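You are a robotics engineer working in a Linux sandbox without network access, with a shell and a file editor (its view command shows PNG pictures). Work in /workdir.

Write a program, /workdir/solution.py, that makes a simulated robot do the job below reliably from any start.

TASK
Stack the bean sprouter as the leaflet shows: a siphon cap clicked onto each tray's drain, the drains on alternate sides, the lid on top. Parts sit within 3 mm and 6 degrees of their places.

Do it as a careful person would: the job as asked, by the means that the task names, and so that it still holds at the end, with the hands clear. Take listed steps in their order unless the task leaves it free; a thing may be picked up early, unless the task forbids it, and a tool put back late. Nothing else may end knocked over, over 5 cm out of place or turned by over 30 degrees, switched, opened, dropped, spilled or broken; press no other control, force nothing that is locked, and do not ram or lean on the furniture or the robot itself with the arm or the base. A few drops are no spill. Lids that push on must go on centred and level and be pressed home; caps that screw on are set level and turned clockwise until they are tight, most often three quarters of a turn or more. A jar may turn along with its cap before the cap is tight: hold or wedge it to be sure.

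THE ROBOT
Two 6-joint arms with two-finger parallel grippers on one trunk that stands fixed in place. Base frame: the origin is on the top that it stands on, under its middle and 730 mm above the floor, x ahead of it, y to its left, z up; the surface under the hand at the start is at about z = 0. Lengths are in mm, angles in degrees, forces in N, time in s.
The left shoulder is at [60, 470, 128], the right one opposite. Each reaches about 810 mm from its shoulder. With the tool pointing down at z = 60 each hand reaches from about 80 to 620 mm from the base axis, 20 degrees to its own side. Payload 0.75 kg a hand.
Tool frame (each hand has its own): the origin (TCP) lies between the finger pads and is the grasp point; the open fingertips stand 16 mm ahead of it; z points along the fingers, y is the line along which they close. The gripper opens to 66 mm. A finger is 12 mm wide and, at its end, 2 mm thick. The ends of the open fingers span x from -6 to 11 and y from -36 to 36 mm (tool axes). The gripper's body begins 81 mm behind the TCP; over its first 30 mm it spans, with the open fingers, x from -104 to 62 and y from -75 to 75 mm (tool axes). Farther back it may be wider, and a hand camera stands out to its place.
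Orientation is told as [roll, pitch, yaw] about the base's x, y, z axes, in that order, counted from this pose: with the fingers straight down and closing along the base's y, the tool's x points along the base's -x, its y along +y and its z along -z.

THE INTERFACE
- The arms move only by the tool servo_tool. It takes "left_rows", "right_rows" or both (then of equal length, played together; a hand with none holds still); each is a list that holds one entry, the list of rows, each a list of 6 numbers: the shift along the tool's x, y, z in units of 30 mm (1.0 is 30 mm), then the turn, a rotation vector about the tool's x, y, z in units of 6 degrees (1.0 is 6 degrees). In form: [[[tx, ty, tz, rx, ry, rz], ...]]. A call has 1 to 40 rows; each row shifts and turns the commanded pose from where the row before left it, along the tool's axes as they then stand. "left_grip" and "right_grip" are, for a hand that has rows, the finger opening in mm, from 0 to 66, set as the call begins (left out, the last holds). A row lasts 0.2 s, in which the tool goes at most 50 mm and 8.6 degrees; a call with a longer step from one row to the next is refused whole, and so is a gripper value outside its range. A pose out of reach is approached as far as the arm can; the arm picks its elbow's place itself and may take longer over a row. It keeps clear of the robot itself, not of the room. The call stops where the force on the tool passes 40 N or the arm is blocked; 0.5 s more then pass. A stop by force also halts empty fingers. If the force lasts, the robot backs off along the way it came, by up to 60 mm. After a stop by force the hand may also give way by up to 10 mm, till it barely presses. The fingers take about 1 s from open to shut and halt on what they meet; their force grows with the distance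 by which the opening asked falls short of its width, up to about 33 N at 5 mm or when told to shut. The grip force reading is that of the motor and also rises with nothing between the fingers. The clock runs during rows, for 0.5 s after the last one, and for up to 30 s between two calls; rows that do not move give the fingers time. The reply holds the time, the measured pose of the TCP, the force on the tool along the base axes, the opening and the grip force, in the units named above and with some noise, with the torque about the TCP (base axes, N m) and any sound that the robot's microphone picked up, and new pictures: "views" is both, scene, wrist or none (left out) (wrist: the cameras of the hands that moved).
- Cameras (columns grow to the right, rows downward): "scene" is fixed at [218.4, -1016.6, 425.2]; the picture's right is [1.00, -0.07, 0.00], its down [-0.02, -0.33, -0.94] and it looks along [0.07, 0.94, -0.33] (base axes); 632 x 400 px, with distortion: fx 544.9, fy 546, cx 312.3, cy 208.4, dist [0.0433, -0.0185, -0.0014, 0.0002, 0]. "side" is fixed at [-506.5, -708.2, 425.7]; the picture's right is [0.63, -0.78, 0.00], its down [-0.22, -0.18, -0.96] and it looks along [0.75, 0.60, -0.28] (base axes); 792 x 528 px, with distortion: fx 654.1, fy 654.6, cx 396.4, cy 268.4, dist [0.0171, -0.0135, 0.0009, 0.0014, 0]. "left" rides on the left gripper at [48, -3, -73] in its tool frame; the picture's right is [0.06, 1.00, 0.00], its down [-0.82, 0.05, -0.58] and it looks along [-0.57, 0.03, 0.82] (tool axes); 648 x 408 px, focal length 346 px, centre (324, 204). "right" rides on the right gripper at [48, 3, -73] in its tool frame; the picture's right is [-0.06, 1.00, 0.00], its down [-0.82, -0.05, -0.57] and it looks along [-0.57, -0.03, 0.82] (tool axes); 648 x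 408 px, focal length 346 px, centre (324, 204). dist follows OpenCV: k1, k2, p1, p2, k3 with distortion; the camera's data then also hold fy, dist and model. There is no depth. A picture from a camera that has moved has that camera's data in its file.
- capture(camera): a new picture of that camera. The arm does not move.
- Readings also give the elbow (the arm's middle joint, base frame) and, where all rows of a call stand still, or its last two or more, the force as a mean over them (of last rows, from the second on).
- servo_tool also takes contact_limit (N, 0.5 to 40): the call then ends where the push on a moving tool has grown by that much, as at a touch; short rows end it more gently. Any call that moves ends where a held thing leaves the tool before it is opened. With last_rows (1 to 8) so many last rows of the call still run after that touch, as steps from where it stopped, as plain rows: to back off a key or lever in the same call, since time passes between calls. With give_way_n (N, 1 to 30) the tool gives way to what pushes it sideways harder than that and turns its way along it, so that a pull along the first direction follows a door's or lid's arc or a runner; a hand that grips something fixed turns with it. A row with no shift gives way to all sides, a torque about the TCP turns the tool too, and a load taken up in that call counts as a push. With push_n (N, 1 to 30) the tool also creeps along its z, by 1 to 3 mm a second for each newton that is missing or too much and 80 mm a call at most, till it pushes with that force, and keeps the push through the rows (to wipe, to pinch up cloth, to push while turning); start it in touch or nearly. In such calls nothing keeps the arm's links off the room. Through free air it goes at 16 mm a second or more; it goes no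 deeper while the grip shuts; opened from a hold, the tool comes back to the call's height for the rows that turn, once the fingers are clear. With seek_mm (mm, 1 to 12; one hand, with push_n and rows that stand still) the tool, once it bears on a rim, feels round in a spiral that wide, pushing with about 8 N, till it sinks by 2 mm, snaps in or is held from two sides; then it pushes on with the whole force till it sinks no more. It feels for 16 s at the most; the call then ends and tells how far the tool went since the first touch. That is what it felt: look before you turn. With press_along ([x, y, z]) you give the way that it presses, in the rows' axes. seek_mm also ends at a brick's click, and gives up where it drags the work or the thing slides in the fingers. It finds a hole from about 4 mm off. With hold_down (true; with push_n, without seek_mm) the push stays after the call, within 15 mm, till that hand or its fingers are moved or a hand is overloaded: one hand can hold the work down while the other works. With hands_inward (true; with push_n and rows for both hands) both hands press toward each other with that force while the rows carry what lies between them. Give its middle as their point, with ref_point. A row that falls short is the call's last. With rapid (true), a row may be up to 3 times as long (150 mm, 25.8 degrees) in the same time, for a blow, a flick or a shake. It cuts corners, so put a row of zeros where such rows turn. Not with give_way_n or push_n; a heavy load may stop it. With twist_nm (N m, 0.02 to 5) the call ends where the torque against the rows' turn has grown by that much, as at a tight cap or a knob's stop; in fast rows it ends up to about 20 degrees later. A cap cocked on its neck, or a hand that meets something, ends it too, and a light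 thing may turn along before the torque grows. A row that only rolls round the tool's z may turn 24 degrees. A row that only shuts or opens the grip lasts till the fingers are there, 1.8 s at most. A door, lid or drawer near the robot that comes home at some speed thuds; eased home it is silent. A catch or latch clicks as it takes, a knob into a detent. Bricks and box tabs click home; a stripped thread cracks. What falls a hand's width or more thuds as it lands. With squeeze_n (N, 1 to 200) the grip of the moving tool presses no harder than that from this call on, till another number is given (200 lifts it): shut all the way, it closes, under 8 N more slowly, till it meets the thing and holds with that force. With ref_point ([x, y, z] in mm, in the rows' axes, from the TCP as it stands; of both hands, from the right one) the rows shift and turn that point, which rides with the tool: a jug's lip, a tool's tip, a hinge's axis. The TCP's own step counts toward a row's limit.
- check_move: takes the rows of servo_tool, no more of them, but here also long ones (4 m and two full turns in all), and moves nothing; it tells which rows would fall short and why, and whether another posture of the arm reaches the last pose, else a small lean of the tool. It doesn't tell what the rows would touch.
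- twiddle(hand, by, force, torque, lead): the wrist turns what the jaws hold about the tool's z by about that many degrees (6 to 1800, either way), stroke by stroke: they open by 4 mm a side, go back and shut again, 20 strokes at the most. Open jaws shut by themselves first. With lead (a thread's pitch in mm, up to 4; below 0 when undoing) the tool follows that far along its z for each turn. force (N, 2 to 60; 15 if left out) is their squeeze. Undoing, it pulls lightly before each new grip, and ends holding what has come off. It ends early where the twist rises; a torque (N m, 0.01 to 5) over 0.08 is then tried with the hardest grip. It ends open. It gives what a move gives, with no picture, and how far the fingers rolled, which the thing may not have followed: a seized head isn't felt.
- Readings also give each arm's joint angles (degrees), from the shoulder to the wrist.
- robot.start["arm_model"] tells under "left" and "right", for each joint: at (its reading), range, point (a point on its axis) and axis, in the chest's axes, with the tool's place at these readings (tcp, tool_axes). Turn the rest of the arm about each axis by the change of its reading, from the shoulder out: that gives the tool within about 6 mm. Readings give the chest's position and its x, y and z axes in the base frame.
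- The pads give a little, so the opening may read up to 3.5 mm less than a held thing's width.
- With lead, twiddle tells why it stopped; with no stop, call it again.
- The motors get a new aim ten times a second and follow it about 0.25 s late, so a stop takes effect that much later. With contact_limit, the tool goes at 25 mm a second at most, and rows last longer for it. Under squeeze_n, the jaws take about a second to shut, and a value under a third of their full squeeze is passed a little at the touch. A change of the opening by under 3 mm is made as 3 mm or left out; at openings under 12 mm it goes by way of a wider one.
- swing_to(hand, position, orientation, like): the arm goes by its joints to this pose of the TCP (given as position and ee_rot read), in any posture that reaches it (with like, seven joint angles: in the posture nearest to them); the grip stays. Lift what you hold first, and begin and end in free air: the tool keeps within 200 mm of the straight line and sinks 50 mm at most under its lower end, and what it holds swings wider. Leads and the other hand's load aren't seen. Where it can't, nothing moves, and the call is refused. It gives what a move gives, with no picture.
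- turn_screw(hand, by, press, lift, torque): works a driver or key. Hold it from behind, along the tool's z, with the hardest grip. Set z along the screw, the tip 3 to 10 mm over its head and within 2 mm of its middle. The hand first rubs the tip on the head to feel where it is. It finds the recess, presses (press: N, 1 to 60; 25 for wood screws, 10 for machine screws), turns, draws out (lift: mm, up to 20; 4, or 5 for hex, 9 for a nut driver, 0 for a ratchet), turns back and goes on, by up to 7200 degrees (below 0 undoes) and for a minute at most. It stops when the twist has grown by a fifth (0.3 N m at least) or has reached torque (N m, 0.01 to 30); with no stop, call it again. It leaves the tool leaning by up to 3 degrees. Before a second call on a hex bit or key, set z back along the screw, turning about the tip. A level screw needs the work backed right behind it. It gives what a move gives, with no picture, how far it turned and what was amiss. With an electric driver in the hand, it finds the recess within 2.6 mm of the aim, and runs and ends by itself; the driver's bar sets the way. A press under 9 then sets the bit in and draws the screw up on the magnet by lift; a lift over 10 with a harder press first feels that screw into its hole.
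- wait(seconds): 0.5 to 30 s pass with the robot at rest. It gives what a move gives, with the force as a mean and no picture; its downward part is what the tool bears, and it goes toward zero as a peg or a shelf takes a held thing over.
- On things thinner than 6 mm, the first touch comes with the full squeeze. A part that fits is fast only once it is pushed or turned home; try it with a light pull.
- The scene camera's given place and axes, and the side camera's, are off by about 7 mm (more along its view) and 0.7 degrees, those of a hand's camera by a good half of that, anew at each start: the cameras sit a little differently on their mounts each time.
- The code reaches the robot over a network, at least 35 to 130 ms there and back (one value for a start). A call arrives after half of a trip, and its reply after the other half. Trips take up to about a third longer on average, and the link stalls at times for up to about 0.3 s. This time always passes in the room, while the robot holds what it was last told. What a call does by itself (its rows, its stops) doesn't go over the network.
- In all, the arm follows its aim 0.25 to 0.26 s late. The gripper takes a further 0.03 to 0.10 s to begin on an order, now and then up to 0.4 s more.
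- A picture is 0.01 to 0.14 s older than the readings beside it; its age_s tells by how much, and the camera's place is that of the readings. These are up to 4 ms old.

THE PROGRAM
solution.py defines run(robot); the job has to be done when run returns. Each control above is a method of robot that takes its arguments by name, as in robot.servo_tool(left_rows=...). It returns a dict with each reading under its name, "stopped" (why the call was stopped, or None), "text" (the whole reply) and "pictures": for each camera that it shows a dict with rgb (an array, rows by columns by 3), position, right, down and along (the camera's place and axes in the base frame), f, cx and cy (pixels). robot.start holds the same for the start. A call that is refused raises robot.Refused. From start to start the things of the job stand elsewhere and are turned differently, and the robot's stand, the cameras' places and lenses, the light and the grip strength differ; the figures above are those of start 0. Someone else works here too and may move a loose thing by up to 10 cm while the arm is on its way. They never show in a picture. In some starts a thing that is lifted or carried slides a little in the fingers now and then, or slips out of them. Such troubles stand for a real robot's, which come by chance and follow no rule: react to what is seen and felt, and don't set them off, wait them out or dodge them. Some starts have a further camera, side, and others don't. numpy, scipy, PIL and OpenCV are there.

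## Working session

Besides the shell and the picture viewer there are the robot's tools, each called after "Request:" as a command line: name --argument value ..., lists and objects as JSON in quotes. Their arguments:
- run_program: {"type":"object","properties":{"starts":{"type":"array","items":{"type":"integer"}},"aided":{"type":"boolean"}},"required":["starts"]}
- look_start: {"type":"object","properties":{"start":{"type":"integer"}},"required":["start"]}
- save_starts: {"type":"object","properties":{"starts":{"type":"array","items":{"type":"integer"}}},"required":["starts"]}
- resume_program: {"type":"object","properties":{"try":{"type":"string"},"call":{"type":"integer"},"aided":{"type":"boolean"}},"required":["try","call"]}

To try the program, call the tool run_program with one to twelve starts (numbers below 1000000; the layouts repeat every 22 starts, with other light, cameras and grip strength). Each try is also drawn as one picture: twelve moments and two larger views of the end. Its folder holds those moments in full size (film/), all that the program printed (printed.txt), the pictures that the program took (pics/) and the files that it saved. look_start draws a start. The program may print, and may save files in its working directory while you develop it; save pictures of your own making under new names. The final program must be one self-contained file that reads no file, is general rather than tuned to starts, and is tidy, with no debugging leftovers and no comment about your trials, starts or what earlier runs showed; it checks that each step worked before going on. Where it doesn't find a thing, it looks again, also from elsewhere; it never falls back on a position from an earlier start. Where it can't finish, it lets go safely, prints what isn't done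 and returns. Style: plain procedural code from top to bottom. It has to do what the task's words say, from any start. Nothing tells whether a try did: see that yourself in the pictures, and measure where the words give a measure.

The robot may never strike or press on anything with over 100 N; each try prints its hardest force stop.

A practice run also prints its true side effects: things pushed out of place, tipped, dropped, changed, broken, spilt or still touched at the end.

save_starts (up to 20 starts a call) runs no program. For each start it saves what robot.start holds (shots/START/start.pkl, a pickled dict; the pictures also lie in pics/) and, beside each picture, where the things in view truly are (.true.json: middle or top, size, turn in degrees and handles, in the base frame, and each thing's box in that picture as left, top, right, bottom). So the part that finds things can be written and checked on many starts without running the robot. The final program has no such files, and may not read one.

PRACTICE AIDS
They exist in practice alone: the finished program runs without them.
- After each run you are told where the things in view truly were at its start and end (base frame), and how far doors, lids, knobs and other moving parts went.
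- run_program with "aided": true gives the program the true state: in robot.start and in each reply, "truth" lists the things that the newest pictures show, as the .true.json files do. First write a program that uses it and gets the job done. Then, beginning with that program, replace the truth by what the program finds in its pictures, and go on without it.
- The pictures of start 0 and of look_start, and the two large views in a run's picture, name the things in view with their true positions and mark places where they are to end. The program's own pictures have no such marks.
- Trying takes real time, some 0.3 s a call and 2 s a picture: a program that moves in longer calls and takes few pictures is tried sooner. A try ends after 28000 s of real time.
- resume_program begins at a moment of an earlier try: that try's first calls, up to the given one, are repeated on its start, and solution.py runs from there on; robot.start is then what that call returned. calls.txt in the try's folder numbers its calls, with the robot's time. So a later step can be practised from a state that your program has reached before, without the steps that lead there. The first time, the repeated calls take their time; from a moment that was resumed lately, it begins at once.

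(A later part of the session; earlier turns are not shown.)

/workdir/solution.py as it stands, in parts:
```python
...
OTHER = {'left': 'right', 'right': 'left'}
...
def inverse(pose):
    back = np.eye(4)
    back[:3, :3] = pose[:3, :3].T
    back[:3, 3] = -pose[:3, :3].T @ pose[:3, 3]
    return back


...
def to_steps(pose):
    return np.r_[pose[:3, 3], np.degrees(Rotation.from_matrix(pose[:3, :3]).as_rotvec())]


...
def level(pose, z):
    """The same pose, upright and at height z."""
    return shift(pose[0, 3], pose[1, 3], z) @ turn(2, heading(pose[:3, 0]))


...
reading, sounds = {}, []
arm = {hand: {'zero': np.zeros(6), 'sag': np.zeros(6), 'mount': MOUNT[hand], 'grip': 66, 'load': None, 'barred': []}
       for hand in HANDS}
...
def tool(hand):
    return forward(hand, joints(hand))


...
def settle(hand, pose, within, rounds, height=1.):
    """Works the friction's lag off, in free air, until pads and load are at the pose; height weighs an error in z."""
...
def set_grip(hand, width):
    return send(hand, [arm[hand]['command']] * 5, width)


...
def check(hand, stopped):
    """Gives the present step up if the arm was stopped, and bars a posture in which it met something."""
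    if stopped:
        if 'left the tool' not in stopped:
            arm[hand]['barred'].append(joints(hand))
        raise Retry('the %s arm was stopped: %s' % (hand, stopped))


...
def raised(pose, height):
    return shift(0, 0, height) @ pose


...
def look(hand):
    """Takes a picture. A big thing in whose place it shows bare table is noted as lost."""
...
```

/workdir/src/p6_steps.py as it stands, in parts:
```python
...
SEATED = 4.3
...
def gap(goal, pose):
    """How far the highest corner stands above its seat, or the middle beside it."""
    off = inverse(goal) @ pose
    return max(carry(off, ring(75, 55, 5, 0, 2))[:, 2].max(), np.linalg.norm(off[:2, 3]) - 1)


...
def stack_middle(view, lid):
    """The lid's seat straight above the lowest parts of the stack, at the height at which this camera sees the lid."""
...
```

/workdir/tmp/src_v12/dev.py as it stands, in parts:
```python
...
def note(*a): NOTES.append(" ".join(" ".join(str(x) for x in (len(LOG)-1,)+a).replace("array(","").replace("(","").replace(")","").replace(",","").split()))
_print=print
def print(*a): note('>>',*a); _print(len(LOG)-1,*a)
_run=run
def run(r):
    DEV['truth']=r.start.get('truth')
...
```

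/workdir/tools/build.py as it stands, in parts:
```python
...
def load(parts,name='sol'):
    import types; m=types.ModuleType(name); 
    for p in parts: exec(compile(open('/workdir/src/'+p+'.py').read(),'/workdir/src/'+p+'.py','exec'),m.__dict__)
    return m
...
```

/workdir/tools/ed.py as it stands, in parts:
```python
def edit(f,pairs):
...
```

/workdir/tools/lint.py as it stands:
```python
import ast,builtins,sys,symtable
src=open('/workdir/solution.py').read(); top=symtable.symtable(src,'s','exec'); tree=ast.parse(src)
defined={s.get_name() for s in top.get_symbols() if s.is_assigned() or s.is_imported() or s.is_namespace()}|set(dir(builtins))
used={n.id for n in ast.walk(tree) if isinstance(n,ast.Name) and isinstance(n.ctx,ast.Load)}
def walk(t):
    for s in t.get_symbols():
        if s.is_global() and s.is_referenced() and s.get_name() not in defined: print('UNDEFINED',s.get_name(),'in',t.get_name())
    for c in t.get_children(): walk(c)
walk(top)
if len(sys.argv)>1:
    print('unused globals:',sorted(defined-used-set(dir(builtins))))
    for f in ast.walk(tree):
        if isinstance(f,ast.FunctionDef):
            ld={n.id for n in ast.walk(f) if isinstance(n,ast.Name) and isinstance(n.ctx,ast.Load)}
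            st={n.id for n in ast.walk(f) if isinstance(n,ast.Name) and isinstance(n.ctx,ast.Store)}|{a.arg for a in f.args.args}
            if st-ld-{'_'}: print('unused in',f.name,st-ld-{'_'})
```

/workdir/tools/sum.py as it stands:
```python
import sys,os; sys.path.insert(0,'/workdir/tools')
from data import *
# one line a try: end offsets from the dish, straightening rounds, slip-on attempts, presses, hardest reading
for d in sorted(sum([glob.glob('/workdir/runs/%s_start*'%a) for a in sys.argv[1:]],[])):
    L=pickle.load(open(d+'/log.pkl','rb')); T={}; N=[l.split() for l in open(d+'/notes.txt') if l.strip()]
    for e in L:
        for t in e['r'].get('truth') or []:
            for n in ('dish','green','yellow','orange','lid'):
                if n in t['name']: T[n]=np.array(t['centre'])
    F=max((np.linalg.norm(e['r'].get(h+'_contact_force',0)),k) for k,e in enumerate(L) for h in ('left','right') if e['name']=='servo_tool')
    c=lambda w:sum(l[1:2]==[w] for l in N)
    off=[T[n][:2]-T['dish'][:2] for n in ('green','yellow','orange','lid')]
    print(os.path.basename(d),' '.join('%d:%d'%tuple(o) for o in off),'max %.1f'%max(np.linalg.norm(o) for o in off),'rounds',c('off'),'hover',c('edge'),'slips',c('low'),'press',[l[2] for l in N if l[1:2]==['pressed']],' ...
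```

```bash
cd /workdir && export OMP_NUM_THREADS=1; cat tools/offs.py; echo ----; cat tools/mid_cache.py; echo ----; cat tools/mid_fit.py; echo ---; cat tools/ev_mid.py; ls runs/051_start216 | head -20; ls runs/04?_start*/log.pkl 2>/dev/null | sed 's/_start.*//' | uniq -c
```

```text
import sys,glob,re,numpy as np
np.set_printoptions(suppress=True,precision=2,linewidth=170)
R=[]
for d in sorted(sum([glob.glob('/workdir/runs/%s_start*'%a) for a in sys.argv[1:]],[])):
    N=open(d+'/notes.txt').read().split('\n'); first=None
    for i,l in enumerate(N):
        w=l.split()
        if w[1:2]==['base'] and 'T[' in l:
            T=np.array([[int(x) for x in p.split(':')] for p in re.findall(r'-?\d+:-?\d+',l)]); 
            if N[i+1].split()[1:2]==['off']:
                off=[float(x) for x in re.findall(r'-?\d+\.\d*',N[i+1])][:2]; last=not any(' off ' in m for m in N[i+2:])
                R.append(np.r_[off,T.ravel(),last])
R=np.array(R); E=R[:,:2]-R[:,8:10]
print(len(R),'measured-true lid: mean',E.mean(0),'sd',E.std(0))
F=R[R[:,-1]>0]; print('final',len(F),'mean',F[:,:10].mean(0),'sd',F[:,:10].std(0))
print('orange dist',np.unique(np.hypot(F[:,6],F[:,7]).round(1),return_counts=True))
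print('measured',np.sort(np.hypot(R[:,0],R[:,1])).round(1))
----
import sys,os; sys.path.insert(0,'/workdir/tools')
from data import *
os.makedirs('/workdir/tmp/mid',exist_ok=True); n=0
for d in sorted(glob.glob('/workdir/runs/0[345]?_start*')):
    run=os.path.basename(d); c='/workdir/tmp/mid/'+run+'.pkl'
    if run<'033' or os.path.exists(c) or not os.path.exists(d+'/notes.txt') or not os.path.exists(d+'/log.pkl'): continue
    N=[l.split() for l in open(d+'/notes.txt')]
    base=[int(l[0]) for l in N if l[1:2]==['base']]
    if not base: continue
    L=openlog(run); out=[]; P={}
    def pack(j):
        if j not in P: P[j]=dict(L[j],rd={q:v for q,v in [x for x in L[:j+1] if x['name']!='capture'][-1]['r'].items() if q not in('pictures','truth')})
        return P[j]
    for k in base:
        refs=[j for j in range(k) if L[j]['tag']=='ref lid']
        T={n:t for t in L[k]['r'].get('truth',[]) for n in ('dish','green','yellow','orange','lid') if n in t['name']}
        if not refs or len(T)<5 or L[k]['name']!='capture': continue
        out.append(dict(run=run,k=k,first=not any(refs[-1]<b<k for b in base),T=T,e=pack(k),ref=pack(refs[-1])))
    pickle.dump(out,open(c,'wb')); n+=len(out)
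print(n)
----
import sys,os; sys.path.insert(0,'/workdir/tools')
from data import *
S=fresh(); S.shear=lambda:''; R=[]
for c in sorted(glob.glob('/workdir/tmp/mid/*.pkl')):
    for d in pickle.load(open(c,'rb')):
        if d['first']: continue
        v=load_(S,d['ref']); v0=v
        o=S.fit_outline(v,'orange',S.where['orange'],(8,8,3,3,3,5))
        v=load_(S,d['e']); h=S.OTHER[v['hand']]
        f=S.fit_lid(v,S.level(S.tool(h)@S.arm[h]['held'],S.where['orange'][2,3]+40),(6,6,6,3,3,3))
        if not f or f['match']<.3: continue
        lid=f['pose']; m=S.stack_middle(v,lid); T={n:np.array(t['centre']) for n,t in d['T'].items()}
        R.append(dict(run=d['run'],k=d['k'],off=(lid-m)[:2,3],true=(T['lid']-T['dish'])[:2],T=T,lid=lid,info=f['information'],match=f['match'],
                      orange=o and (o['pose'],o['information'],o['match']),cam=S.camera_of(v),cam0=S.camera_of(v0),q=v['q'],hand=v['hand']))
pickle.dump(R,open('/workdir/tmp/midfit.pkl','wb')); print(len(R))
---
import sys,os; sys.path.insert(0,'/workdir/tools')
from data import *
S=fresh(); S.shear=lambda:''
# cache the straightening pictures
out=[]
for d in sorted(glob.glob('/workdir/runs/03[1-9]_start*')):
    if not os.path.exists(d+'/notes.txt'): continue
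    N=[l.split() for l in open(d+'/notes.txt')]
    base=[int(l[0]) for l in N if l[1:2]==['base']]
    if not base: continue
    L=openlog(os.path.basename(d))
    for k in base:
        ref=max(j for j in range(k) if L[j]['tag']=='ref lid')
        T={n:t for t in L[k]['r']['truth'] for n in ('dish','green','yellow','orange','lid') if n in t['name']}
        pack=lambda j:dict(L[j],rd={q:v for q,v in [x for x in L[:j+1] if x['name']!='capture'][-1]['r'].items() if q!='pictures'})
        out.append(dict(run=os.path.basename(d),k=k,first=k==base[0],T=T,e=pack(k),ref=pack(ref)))
pickle.dump(out,open('/workdir/tmp/mid.pkl','wb')); print(len(out))
calls.txt
film
film.png
pics
printed.txt
solution.py
     12 runs/040
     12 runs/041
     12 runs/042
      3 runs/045
      6 runs/047
```

```bash
cd /workdir && export OMP_NUM_THREADS=1; python3 tools/offs.py 036 037 039 040 041 042 045 047 050 053; for r in 039 040 041 042 053; do python3 tools/offs.py $r | head -2; done; python3 - <<'E'
import pickle,numpy as np
np.set_printoptions(suppress=True,precision=2,linewidth=170)
R=pickle.load(open('/workdir/tmp/midfit.pkl','rb'))
print(len(R))
for hand in ('left','right'):
    E=[];
    for r in R:
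        if r['hand']!=hand: continue
        e=r['off']-r['true']; d=r['lid'][:2,3]-r['cam'][:2,3]; d/=np.linalg.norm(d); n=np.array([-d[1],d[0]])
        E.append([e[0],e[1],e@d,e@n,r['true'][0],r['true'][1],r['true']@d,r['true']@n,r['off']@d,r['off']@n])
    E=np.array(E); print(hand,len(E),'mean',E.mean(0),'\n sd',E.std(0))
E
```

```text
110 measured-true lid: mean [-0.45 -0.16] sd [0.77 0.76]
final 68 mean [ 0.09 -0.07  0.1   0.16  0.53  0.13  0.66 -0.06  0.47  0.01] sd [0.51 0.48 0.69 0.7  0.76 0.95 0.85 0.89 0.9  0.88]
orange dist (array([0. , 1. , 1.4, 2. , 2.2, 2.8, 3. , 3.2]), array([11, 28, 16,  4,  6,  1,  1,  1]))
measured [0.1 0.2 0.2 0.3 0.3 0.3 0.4 0.4 0.4 0.4 0.4 0.4 0.4 0.4 0.4 0.4 0.4 0.4 0.4 0.4 0.5 0.5 0.5 0.5 0.5 0.5 0.5 0.5 0.6 0.6 0.6 0.6 0.6 0.6 0.6 0.6 0.6 0.7 0.7 0.7 0.7 0.7
 0.7 0.7 0.7 0.7 0.7 0.8 0.8 0.8 0.8 0.8 0.8 0.8 0.8 0.8 0.8 0.8 0.8 0.9 0.9 0.9 0.9 0.9 0.9 0.9 1.  1.  1.  1.1 1.1 1.1 1.1 1.1 1.1 1.2 1.2 1.3 1.3 1.3 1.3 1.3 1.3 1.3
 1.3 1.4 1.4 1.4 1.4 1.4 1.4 1.5 1.5 1.5 1.6 1.6 1.6 1.6 1.6 1.7 1.8 1.8 1.9 2.  2.  2.  2.1 2.2 2.5 2.6]
1 measured-true lid: mean [ 1.  -0.7] sd [0. 0.]
final 1 mean [ 0.   0.3  0.   1.   0.   0.   0.   1.  -1.   1. ] sd [0. 0. 0. 0. 0. 0. 0. 0. 0. 0.]
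15 measured-true lid: mean [-0.17  0.07] sd [0.53 0.58]
final 11 mean [-0.02 -0.15  0.09 -0.18  0.55 -0.18  0.55 -0.36  0.27 -0.09] sd [0.49 0.52 0.51 0.72 0.5  0.94 0.66 0.64 0.86 0.67]
18 measured-true lid: mean [-0.36  0.06] sd [0.39 0.63]
final 12 mean [ 0.35 -0.06 -0.17  0.    0.58 -0.08  1.17 -0.33  0.67 -0.08] sd [0.55 0.45 0.69 0.71 0.64 0.86 0.9  0.75 0.75 0.86]
13 measured-true lid: mean [-0.22  0.08] sd [0.97 0.66]
final 12 mean [ 0.12 -0.22 -0.17  0.17  0.17 -0.08  0.42 -0.25  0.25 -0.33] sd [0.57 0.32 0.8  0.55 0.69 0.86 0.86 0.72 0.92 0.75]
19 measured-true lid: mean [-1.09 -0.54] sd [0.73 0.36]
final 6 mean [0.1  0.22 0.67 0.67 1.   0.83 1.   1.   1.17 0.67] sd [0.25 0.42 0.47 0.47 1.   0.69 1.   0.58 0.9  0.47]
116
left 115 mean [-0.34 -0.09  0.03 -0.39  0.49  0.1  -0.22  0.48 -0.2   0.08] 
 sd [0.68 0.69 0.66 0.69 0.95 1.05 1.   0.99 0.84 0.79]
right 1 mean [-0.34  0.99  0.67  0.8   0.    0.    0.    0.    0.67  0.8 ] 
 sd [0. 0. 0. 0. 0. 0. 0. 0. 0. 0.]
```

```bash
cd /workdir && export OMP_NUM_THREADS=1 && python3 - <<'E'
import sys; sys.path.insert(0,'tools')
from ed import edit
edit('p6_steps',[("""    state, eye = arm[hand], OTHER[hand]
    middle = stack_middle(look(eye), goal)
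    for within in (.7, .7, .8, .9, 1.1, 1.3, 1.5):
        set_grip(hand, 0)
        z = min(""","""    state, eye = arm[hand], OTHER[hand]
    middle, grasp = stack_middle(look(eye), goal), inverse(state['held'])
    for within in (.7, .8, .9, 1.1, 1.3, 1.5):
        z = min("""),
("""        if np.linalg.norm((lid - middle)[:2, 3]) < within and gap(level(middle, goal[2, 3]), lid) < SEATED:
            break
""","""        if np.linalg.norm((lid - middle)[:2, 3]) < within and gap(level(middle, goal[2, 3]), lid) < SEATED:
            break
        check(hand, settle(hand, raised(lid, .5) @ grasp, 1.5, 4))
        note('  regrip', to_steps(inverse(lid @ grasp) @ tool(hand)), reading[hand + '_contact_force'])
        set_grip(hand, 0)
""")])
E
sed -n 378,402p src/p6_steps.py; grep -n "def load_points" -A14 src/p2_plan.py; grep -n "knob" -i src/p2_plan.py src/p3_vision.py | head; cat tools/mk.sh; sh tools/mk.sh; wc -l solution.py
```

```text
def straighten(hand, goal):
    """Each seat has some play. Swaying the lid, just clear of its seat, about the stack's middle lines the trays up."""
    state, eye = arm[hand], OTHER[hand]
    middle, grasp = stack_middle(look(eye), goal), inverse(state['held'])
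    for within in (.7, .8, .9, 1.1, 1.3, 1.5):
        z = min(watch(hand)[2, 3], goal[2, 3])
        for sway in (3, -2, 1, 0):
            pose = level(middle, z + 2) @ shift(sway, sway, 0)
            check(hand, settle(hand, pose @ inverse(state['held']), .7, 6, .4))
        ease_off(hand)
        set_grip(hand, state['size'] + 20)
        view = look(eye)
        lid = fit_part(view, 'lid', middle)
        if lid is None:
            break
        middle = stack_middle(view, lid)
        note('  off', (lid - middle)[:3, 3])
        if np.linalg.norm((lid - middle)[:2, 3]) < within and gap(level(middle, goal[2, 3]), lid) < SEATED:
            break
        check(hand, settle(hand, raised(lid, .5) @ grasp, 1.5, 4))
        note('  regrip', to_steps(inverse(lid @ grasp) @ tool(hand)), reading[hand + '_contact_force'])
        set_grip(hand, 0)
    return level(middle, goal[2, 3])


115:def load_points(hand):
116-    """Points on what the hand holds, in the tool frame."""
117-    name = arm[hand]['load']
118-    if name is None:
119-        return np.zeros((0, 3))
120-    points = [box_points(np.subtract(low, r), np.add(high, r), 22) for low, high, r in solids(name)]
121-    return carry(arm[hand]['held'], np.vstack(points))
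122-
123-
124-def clearance(hand, path, boxes, shape, table=True, spare=0):
125-    """Least room that the arm and the points of its tool have along joint positions."""
126-    least, barred = 99., [q for q in arm[hand]['barred'] if np.abs(q - joints(hand)).max() > 9]
127-    for q in path:
128-        if in_range(q) < spare or any(np.abs(q - other).max() < 6 for other in barred):
129-            return -50
cd /workdir; python3 tools/build.py p1_arm p2_plan p3_vision p4_survey p4b_caps p5_move p6_steps "$@" dev; python3 -c "import solution"
python3 tools/lint.py
2161 solution.py
```

Request:
run_program --starts '[230,180,197,131,203,218]' --aided true

```text
start 230: the program ran to its end; ended at 969 s after 428 calls; force stops 0; side effects: none; picture: runs/054_start230/film.png
truly, at the start (base frame, mm): sprouter drip dish middle [206.0, 13.0, 23.0], turned -119.0 degrees; green sprouting tray middle [212.0, 215.0, 23.0], turned -66.0 degrees; yellow sprouting tray middle [380.0, 437.0, 23.0], turned 82.0 degrees; orange sprouting tray middle [244.0, -170.0, 23.0], turned 90.0 degrees; vented sprouter lid middle [393.0, -419.0, 15.0], turned -101.0 degrees; siphon cap middle [345.0, -234.0, 9.0], turned 27.0 degrees; siphon cap middle [353.0, -125.0, 9.0], turned 134.0 degrees; siphon cap middle [165.0, -346.0, 9.0], turned 99.0 degrees; leaflet middle [502.0, -27.0, 133.0], turned -92.0 degrees; peg rack middle [278.0, -278.0, 9.0], turned -90.0 degrees
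truly, at the end (base frame, mm): sprouter drip dish middle [206.0, 12.0, 23.0], turned -119.0 degrees; green sprouting tray middle [206.0, 13.0, 62.0], turned -119.0 degrees; yellow sprouting tray middle [205.0, 14.0, 102.0], turned 60.0 degrees; orange sprouting tray middle [205.0, 13.0, 142.0], turned -120.0 degrees; vented sprouter lid middle [206.0, 13.0, 174.0], turned -120.0 degrees; siphon cap middle [182.0, -26.0, 140.0], turned 163.0 degrees; siphon cap middle [183.0, -26.0, 60.0], turned -69.0 degrees; siphon cap middle [228.0, 53.0, 100.0], turned -48.0 degrees; peg rack middle [278.0, -278.0, 9.0], turned -90.0 degrees; red plug middle [245.0, -670.0, 8.0], turned -90.0 degrees; red plug middle [245.0, -750.0, 8.0], turned -90.0 degrees; red lead middle [124.0, -710.0, 3.0]
428 The sprouter is stacked.

start 180: the program ran to its end; ended at 1032 s after 453 calls; force stops 0; side effects: none; picture: runs/054_start180/film.png
truly, at the start (base frame, mm): sprouter drip dish middle [250.0, 29.0, 23.0], turned -26.0 degrees; green sprouting tray middle [194.0, 204.0, 23.0], turned 7.0 degrees; yellow sprouting tray middle [267.0, 413.0, 23.0], turned 31.0 degrees; orange sprouting tray middle [231.0, -148.0, 23.0], turned 88.0 degrees; vented sprouter lid middle [382.0, -410.0, 15.0], turned 125.0 degrees; siphon cap middle [332.0, -126.0, 9.0], turned 145.0 degrees; siphon cap middle [148.0, -150.0, 9.0], turned -126.0 degrees; siphon cap middle [135.0, -87.0, 9.0], turned 15.0 degrees; leaflet middle [533.0, 106.0, 133.0], turned -79.0 degrees; peg rack middle [278.0, -278.0, 9.0], turned -90.0 degrees
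truly, at the end (base frame, mm): sprouter drip dish middle [251.0, 30.0, 23.0], turned -26.0 degrees; green sprouting tray middle [251.0, 31.0, 62.0], turned -26.0 degrees; yellow sprouting tray middle [252.0, 31.0, 102.0], turned 154.0 degrees; orange sprouting tray middle [252.0, 31.0, 142.0], turned -26.0 degrees; vented sprouter lid middle [251.0, 31.0, 174.0], turned 154.0 degrees; siphon cap middle [212.0, 51.0, 100.0], turned 136.0 degrees; siphon cap middle [292.0, 11.0, 140.0], turned 172.0 degrees; siphon cap middle [291.0, 11.0, 60.0], turned 171.0 degrees; peg rack middle [278.0, -278.0, 9.0], turned -90.0 degrees; red plug middle [245.0, -670.0, 8.0], turned -90.0 degrees; red plug middle [245.0, -750.0, 8.0], turned -90.0 degrees; red lead middle [124.0, -710.0, 3.0]
171 Trying again: yellow is not where it was.
453 The sprouter is stacked.

start 197: the program ran to its end; ended at 989 s after 475 calls; force stops 0; side effects: none; picture: runs/054_start197/film.png
truly, at the start (base frame, mm): sprouter drip dish middle [172.0, 25.0, 23.0], turned -121.0 degrees; green sprouting tray middle [288.0, 254.0, 23.0], turned 19.0 degrees; yellow sprouting tray middle [352.0, 439.0, 23.0], turned 144.0 degrees; orange sprouting tray middle [256.0, -153.0, 23.0], turned 170.0 degrees; vented sprouter lid middle [256.0, -456.0, 15.0], turned 69.0 degrees; siphon cap middle [424.0, -268.0, 9.0], turned -164.0 degrees; siphon cap middle [158.0, -296.0, 9.0], turned -103.0 degrees; siphon cap middle [131.0, -219.0, 9.0], turned -25.0 degrees; leaflet middle [551.0, 12.0, 133.0], turned -94.0 degrees; peg rack middle [278.0, -278.0, 9.0], turned -90.0 degrees
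truly, at the end (base frame, mm): sprouter drip dish middle [172.0, 25.0, 23.0], turned -121.0 degrees; green sprouting tray middle [172.0, 25.0, 62.0], turned -121.0 degrees; yellow sprouting tray middle [172.0, 25.0, 102.0], turned 58.0 degrees; orange sprouting tray middle [172.0, 26.0, 142.0], turned -122.0 degrees; vented sprouter lid middle [173.0, 25.0, 174.0], turned 58.0 degrees; siphon cap middle [196.0, 64.0, 100.0], turned -151.0 degrees; siphon cap middle [149.0, -13.0, 60.0], turned 50.0 degrees; siphon cap middle [149.0, -13.0, 140.0], turned 69.0 degrees; peg rack middle [278.0, -278.0, 9.0], turned -90.0 degrees; red plug middle [245.0, -670.0, 8.0], turned -90.0 degrees; red plug middle [245.0, -750.0, 8.0], turned -90.0 degrees; red lead middle [124.0, -710.0, 3.0]
475 The sprouter is stacked.

start 131: the program ran to its end; ended at 1022 s after 486 calls; force stops 0; side effects: none; picture: runs/054_start131/film.png
truly, at the start (base frame, mm): sprouter drip dish middle [172.0, 25.0, 23.0], turned -121.0 degrees; green sprouting tray middle [287.0, 255.0, 23.0], turned 19.0 degrees; yellow sprouting tray middle [352.0, 440.0, 23.0], turned 144.0 degrees; orange sprouting tray middle [256.0, -152.0, 23.0], turned 171.0 degrees; vented sprouter lid middle [256.0, -456.0, 15.0], turned 69.0 degrees; siphon cap middle [424.0, -268.0, 9.0], turned -164.0 degrees; siphon cap middle [158.0, -296.0, 9.0], turned -103.0 degrees; siphon cap middle [131.0, -219.0, 9.0], turned -25.0 degrees; peg rack middle [278.0, -278.0, 9.0], turned -90.0 degrees; leaflet middle [551.0, 12.0, 133.0], turned -94.0 degrees
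truly, at the end (base frame, mm): sprouter drip dish middle [173.0, 25.0, 23.0], turned -122.0 degrees; green sprouting tray middle [173.0, 26.0, 62.0], turned -122.0 degrees; yellow sprouting tray middle [174.0, 26.0, 102.0], turned 58.0 degrees; orange sprouting tray middle [174.0, 27.0, 142.0], turned -122.0 degrees; vented sprouter lid middle [174.0, 26.0, 174.0], turned 58.0 degrees; siphon cap middle [198.0, 64.0, 100.0], turned 165.0 degrees; siphon cap middle [149.0, -12.0, 60.0], turned 2.0 degrees; siphon cap middle [150.0, -12.0, 140.0], turned -136.0 degrees; peg rack middle [278.0, -278.0, 9.0], turned -90.0 degrees; red plug middle [245.0, -670.0, 8.0], turned -90.0 degrees; red plug middle [245.0, -750.0, 8.0], turned -90.0 degrees; red lead middle [124.0, -710.0, 3.0]
315 Trying again: cap0 is not where it was.
486 The sprouter is stacked.

start 203: the program ran to its end; ended at 913 s after 451 calls; force stops 0; side effects: none; picture: runs/054_start203/film.png
truly, at the start (base frame, mm): sprouter drip dish middle [230.0, -21.0, 23.0], turned -95.0 degrees; green sprouting tray middle [211.0, 204.0, 23.0], turned 178.0 degrees; yellow sprouting tray middle [293.0, 388.0, 23.0], turned 157.0 degrees; orange sprouting tray middle [175.0, -225.0, 23.0], turned 174.0 degrees; vented sprouter lid middle [269.0, -434.0, 15.0], turned -174.0 degrees; siphon cap middle [400.0, -344.0, 9.0], turned -38.0 degrees; siphon cap middle [247.0, -526.0, 9.0], turned 110.0 degrees; siphon cap middle [178.0, -336.0, 9.0], turned -23.0 degrees; leaflet middle [534.0, -26.0, 133.0], turned -108.0 degrees; peg rack middle [314.0, -334.0, 9.0], turned -90.0 degrees
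truly, at the end (base frame, mm): sprouter drip dish middle [231.0, -20.0, 23.0], turned -95.0 degrees; green sprouting tray middle [230.0, -20.0, 62.0], turned -95.0 degrees; yellow sprouting tray middle [231.0, -21.0, 102.0], turned 85.0 degrees; orange sprouting tray middle [231.0, -20.0, 142.0], turned -95.0 degrees; vented sprouter lid middle [232.0, -20.0, 174.0], turned -95.0 degrees; siphon cap middle [227.0, -65.0, 140.0], turned 122.0 degrees; siphon cap middle [227.0, -65.0, 60.0], turned -44.0 degrees; siphon cap middle [235.0, 24.0, 100.0], turned 24.0 degrees; peg rack middle [312.0, -332.0, 9.0], turned -89.0 degrees; red plug middle [245.0, -720.0, 8.0], turned -90.0 degrees; red lead middle [124.0, -760.0, 3.0]; red plug middle [245.0, -800.0, 8.0], turned -90.0 degrees
451 The sprouter is stacked.

start 218: the program ran to its end; ended at 1011 s after 489 calls; force stops 0; side effects: none; picture: runs/054_start218/film.png
truly, at the start (base frame, mm): sprouter drip dish middle [180.0, -5.0, 23.0], turned 176.0 degrees; green sprouting tray middle [197.0, 257.0, 23.0], turned -173.0 degrees; yellow sprouting tray middle [384.0, 436.0, 23.0], turned -68.0 degrees; orange sprouting tray middle [278.0, -145.0, 23.0], turned -6.0 degrees; vented sprouter lid middle [260.0, -451.0, 15.0], turned -97.0 degrees; siphon cap middle [424.0, -228.0, 9.0], turned 130.0 degrees; siphon cap middle [398.0, -309.0, 9.0], turned 179.0 degrees; siphon cap middle [316.0, -316.0, 9.0], turned -27.0 degrees; leaflet middle [529.0, 91.0, 133.0], turned -74.0 degrees; peg rack middle [278.0, -278.0, 9.0], turned -90.0 degrees
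truly, at the end (base frame, mm): sprouter drip dish middle [181.0, -7.0, 23.0], turned 175.0 degrees; green sprouting tray middle [181.0, -7.0, 62.0], turned -4.0 degrees; yellow sprouting tray middle [181.0, -7.0, 102.0], turned 176.0 degrees; orange sprouting tray middle [181.0, -8.0, 142.0], turned -4.0 degrees; vented sprouter lid middle [181.0, -8.0, 174.0], turned -4.0 degrees; siphon cap middle [226.0, -10.0, 60.0], turned 113.0 degrees; siphon cap middle [136.0, -4.0, 100.0], turned -33.0 degrees; siphon cap middle [225.0, -12.0, 140.0], turned -17.0 degrees; red plug middle [245.0, -670.0, 8.0], turned -90.0 degrees; peg rack middle [278.0, -278.0, 9.0], turned -90.0 degrees; red lead middle [124.0, -710.0, 3.0]
415 Trying again: the lid is not seen in the hand.
489 The sprouter is stacked.
```

```bash
cd /workdir && export OMP_NUM_THREADS=1; python3 tools/sum.py 054; for s in 230 180 197 131 203 218; do echo == $s; awk '/put the lid on/{f=1} f' runs/054_start$s/notes.txt | grep -v "^[0-9]* \(look\|plan\|above\|grip\)" | cut -c1-150; done | head -170
```

```text
054_start131 0:1 1:1 1:2 1:1 max 2.2 rounds 2 hover 4 slips 4 press ['4', '3', '4'] F 32@482 retry 1
054_start180 0:1 1:1 1:1 0:1 max 1.4 rounds 1 hover 4 slips 4 press ['3', '3', '4'] F 30@271 retry 1
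054_start197 0:0 0:0 0:1 1:0 max 1.0 rounds 2 hover 3 slips 3 press ['4', '2', '3'] F 36@298 retry 0
054_start203 -1:0 0:-1 0:0 1:0 max 1.0 rounds 2 hover 3 slips 3 press ['3', '3', '4'] F 37@76 retry 0
054_start218 0:0 0:0 0:-1 0:-1 max 1.0 rounds 1 hover 5 slips 5 press ['3', '3', '4'] F 29@17 retry 1
054_start230 0:1 -1:2 -1:1 0:1 max 2.2 rounds 1 hover 3 slips 3 press ['2', '4', '3'] F 35@268 retry 0
== 230
363 == put the lid on
380 ref [-0.1 -0.6 0.2 0. -0.1 0.4] 0.95 0.95
383 part [ 1. -1.5 30.6 -1.8 0.2 -0.4] 0.62 'gap 32.6'
387 part [-2.8 -1.6 12.3 -0.1 -0.3 0. ] 0.58 'gap 12.7'
390 part [-0.3 -0. 13.2 0.4 -0.9 0.3] 0.58 'gap 14.7'
393 part [1.5 0.4 0.8 0.2 0.1 0.2] 0.55 'gap 1.1'
394 base [[205.1 13.7] 0.26 [205.1 13.7] 0.26] T[206. 12.] -1:0 -2:-1 -1:0 -1:1 z175
395 part [ 1. 0.4 0. -0. 0.2 0.3] 0.56 'gap 0.3'
422 part [ 2.4 -0.1 -0.5 -0.9 -0.3 -0. ] 0.54 'gap 1.4'
422 base [[206. 15.2] 0.27 [206. 15.2] 0.27] T[206. 12.] 0:1 -1:2 -1:1 0:1 z174
422 off [0.2 0.2 0. ]
425 part [ 2.5 -0.1 -0.4 -0.6 -0.3 -0.2] 0.85 'gap 1.5'
425 == clear the hands
428 >> The sprouter is stacked.
== 180
395 == put the lid on
412 ref [ 2.3 0.8 0.5 0. -0.2 -0.1] 0.91 0.91
414 part [-3.5 -0.6 35.7 -1.5 1.5 -0.9] 0.58 'gap 39.0'
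418 part [-1.2 2.7 11.8 -0.3 0.4 -0. ] 0.57 'gap 12.5'
421 part [ 0.2 0.7 11.8 -0.6 0. 0. ] 0.59 'gap 12.4'
423 part [ 0.3 -1.1 5.7 -0.2 -0.2 0.1] 0.6 'gap 6.2'
426 part [-1. -2.4 0.8 -0.7 0.3 -0.1] 0.59 'gap 1.9'
427 base [[252.6 31. ] 0.29 [253.4 31.6] 0.29] T[251. 30.] 0:1 -1:1 -1:2 -1:2 z176
428 part [-1.3 -2.3 0.3 -0.6 0.2 -0.2] 0.58 'gap 1.6'
448 part [-2.8 -1.7 -1.3 -0.3 0.3 0.3] 0.6 'gap 2.3'
448 base [[253.9 32.4] 0.27 [254. 31.6] 0.28] T[251. 30.] 0:1 1:1 1:1 0:1 z174
448 off [-0.4 -0.4 0. ]
451 part [-2.6 -1.8 -1.1 -0.5 0.1 0.3] 0.72 'gap 2.1'
451 == clear the hands
453 >> The sprouter is stacked.
== 197
377 == put the lid on
393 ref [ 1.7 -2.1 0. 0.3 0. -0.3] 0.79 0.79
395 part [ 1.4 3.3 31.1 -1.7 -1. -0.9] 0.91 'gap 34.0'
399 part [-2.3 -0.9 12.1 0.1 -0.1 -0.1] 0.9 'gap 12.3'
406 part [-0.2 -0.8 13.9 0.1 -0.9 0.2] 0.91 'gap 15.1'
408 part [-0. -0.1 2.4 -0.1 0.7 0.2] 0.9 'gap 3.3'
411 part [-0.3 3.4 2.2 0.4 -1. 0.5] 0.91 'gap 3.9'
412 base [[176.1 19.5] 0.32 [175.4 21.2] 0.36] T[172. 25.] 0:-2 -1:-2 -2:-3 -2:-2 z177
413 part [-0.2 3.3 2.2 0.4 -1. 0.5] 0.9 'gap 3.9'
439 part [ 3.8 2.6 -1. 0.3 -0.5 -0.1] 0.9 'gap 3.6'
439 base [[176.3 19.7] 0.37 [175.7 21.1] 0.32] T[172. 25.] 0:-1 1:-1 1:0 0:1 z174
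439 off [-0.2 1.2 0. ]
443 regrip [-0.1 0.2 -1. -0.1 -0.1 0.3] [-0.4 -5.9 -1.6]
445 part [ 3.6 2.2 -1.1 0.3 -0.6 -0. ] 0.91 'gap 3.2'
468 part [ 3.5 1.9 -1. 0.3 -0.5 -0.3] 0.9 'gap 2.9'
468 base [[176.6 20.9] 0.37 [175.8 21.1] 0.32] T[172. 25.] 0:0 0:0 0:1 1:0 z174
468 off [-0. 0.1 0. ]
471 part [ 3.4 2.3 -0.7 0.3 -0.5 -0.3] 0.96 'gap 3.1'
471 == clear the hands
475 >> The sprouter is stacked.
== 131
396 == put the lid on
412 ref [ 0.9 -4.1 -0.4 0.2 0. -0.2] 0.84 0.84
414 part [ 1.1 4. 22.9 -1.1 0.1 0. ] 0.87 'gap 24.1'
418 part [-3.8 -1.2 13.4 0.2 -0.2 -0.2] 0.88 'gap 13.8'
421 part [ 0.2 -0.6 11.3 0.2 -0.6 0.2] 0.89 'gap 12.1'
423 part [ 2.3 -0. 3.4 -0.1 0. 0. ] 0.91 'gap 3.6'
426 part [-1. 3.1 -0.5 0.7 -0.6 0.5] 0.88 'gap 2.3'
427 base [[175.7 21.3] 0.35 [176.2 23.1] 0.35] T[174. 25.] -1:-1 -3:-1 -4:-2 -5:-2 z175
428 part [-1. 3.1 -0.5 0.7 -0.6 0.5] 0.88 'gap 2.3'
455 part [ 3.5 1.1 -1.5 0.5 -0.5 -0.2] 0.91 'gap 2.6'
455 base [[177.7 23.4] 0.41 [177.1 23.1] 0.35] T[173. 25.] 0:1 0:1 -1:1 0:1 z174
455 off [-0.9 -0.4 0. ]
458 regrip [ 0.2 -0.4 0.5 -0.1 -0.1 -0. ] [0.4 1.1 2.7]
460 part [ 3.5 1.3 -1.4 0.6 -0.6 -0.2] 0.91 'gap 2.8'
480 part [ 4.4 0.7 -1.6 0.6 -0.6 0.1] 0.9 'gap 3.5'
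480 base [[177.7 23.5] 0.4 [177.3 23.1] 0.2] T[173. 25.] 0:1 1:1 1:2 1:1 z174
480 off [-0.2 0.1 0. ]
483 part [ 4.3 0.8 -1.5 0.5 -0.6 0.1] 0.96 'gap 3.4'
483 == clear the hands
486 >> The sprouter is stacked.
== 203
354 == put the lid on
371 ref [ 0.9 -2.1 0.3 0.2 -0.2 0.4] 0.94 0.86
373 part [-2.5 4.1 30.9 -2.1 1. -0.6] 0.72 'gap 34.1'
377 part [-3.4 0.4 12.5 -0.1 -0.2 -0.1] 0.73 'gap 12.9'
387 part [-0.5 0.5 12.4 -0.1 -0.8 0.2] 0.72 'gap 13.5'
389 part [ 0.9 -0. 3.3 0.3 0.3 0.1] 0.71 'gap 4.0'
392 part [ 0. -2.5 0.7 -0.4 -0.1 0.3] 0.71 'gap 1.5'
393 base [[233.9 -22.4] 0.49 [234.9 -21.5] 0.49] T[231. -20.] -1:-1 -1:-2 -1:-3 0:-4 z175
394 part [-0.1 -2.4 0.6 -0.4 -0.1 0.3] 0.71 'gap 1.4'
415 part [ 2.6 -3.6 0.3 -0.5 -0.2 0.1] 0.69 'gap 3.5'
415 base [[233.9 -21.7] 0.54 [235. -21.3] 0.5] T[231. -20.] -1:-1 0:-2 1:-1 1:-2 z174
415 off [ 0.6 -1.2 0. ]
419 regrip [-0.6 0.2 0.3 -0.1 0.1 0.1] [6.0 14.6 1.0]
421 part [ 2.5 -2.8 0.3 -0.5 -0.3 0.1] 0.71 'gap 2.7'
445 part [ 4. -3.8 0.4 -0.6 -0.3 -0.1] 0.71 'gap 4.5'
445 base [[234.2 -21.2] 0.55 [235.1 -21.3] 0.52] T[231. -20.] -1:0 0:-1 0:0 1:0 z174
445 off [ 0.7 -0. 0. ]
448 part [ 4. -3.9 0.5 -0.5 -0.2 -0.1] 0.82 'gap 4.6'
448 == clear the hands
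451 >> The sprouter is stacked.
== 218
398 == put the lid on
413 ref [-1.8 0.3 -3.3 0. -0. -0.1] 0.47 0.47
415 part None
415 >> Trying again: the lid is not seen in the hand.
441 ref [ 2. 0.3 0.3 -0.1 0. 0.1] 0.73 0.63
443 part [ 0.8 5.7 39. -0. 1.3 -0.9] 0.85 'gap 40.8'
447 part [-0.2 1.6 13.6 -0.5 -0.3 -0.2] 0.8 'gap 14.4'
450 part [ 0.5 1.4 10.2 -1.7 -0.2 -0. ] 0.55 'gap 12.2'
453 part [-0.6 0.1 2. 0.3 -0.1 0.1] 0.69 'gap 2.3'
456 part [-1. -0. 1.1 -0.2 0. -0.2] 0.73 'gap 1.3'
457 base [[187.4 -5. ] 0.34 [187.5 -3.9] 0.36] T[180. -6.] 1:-1 2:-2 1:-2 2:-3 z174
458 part [-1.2 0.2 0.8 -0.2 0.2 -0.3] 0.75 'gap 1.2'
483 part [ 0.7 -1.4 1.2 -0.5 -0.1 -0. ] 0.76 'gap 1.8'
483 base [[187.6 -4.2] 0.33 [187.5 -3.8] 0.35] T[181. -7.] 0:0 0:0 0:-1 0:-1 z174
483 off [-0.4 -0.2 0. ]
486 part [ 0.6 -1.1 0.8 -0.3 0.1 0. ] 0.89 'gap 1.1'
486 == clear the hands
489 >> The sprouter is stacked.
```

```bash
cd /workdir && export OMP_NUM_THREADS=1; cp -r src tmp/src_v13 && python3 tools/final.py && python3 tools/lint.py x; cp solution.py tmp/final_055.py; diff solution.py tmp/final_051.py; python3 -c "import solution; print('imports')"; grep -n "note(\|DEV\|truth\|open(" solution.py | head; wc -l solution.py
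```

```text
2083 lines; longest 120
unused globals: ['_']
unused in run {'robot'}
1772,1773c1772,1774
<     middle, grasp = stack_middle(look(eye), goal), inverse(state['held'])
<     for within in (.7, .8, .9, 1.1, 1.3, 1.5):
---
>     middle = stack_middle(look(eye), goal)
>     for _ in range(4):
>         set_grip(hand, 0)
1785c1786
<         if np.linalg.norm((lid - middle)[:2, 3]) < within and gap(level(middle, goal[2, 3]), lid) < SEATED:
---
>         if np.linalg.norm((lid - middle)[:2, 3]) < 1.1 and gap(level(middle, goal[2, 3]), lid) < SEATED:
1787,1788d1787
<         check(hand, settle(hand, raised(lid, .5) @ grasp, 1.5, 4))
<         set_grip(hand, 0)
imports
2083 solution.py
```

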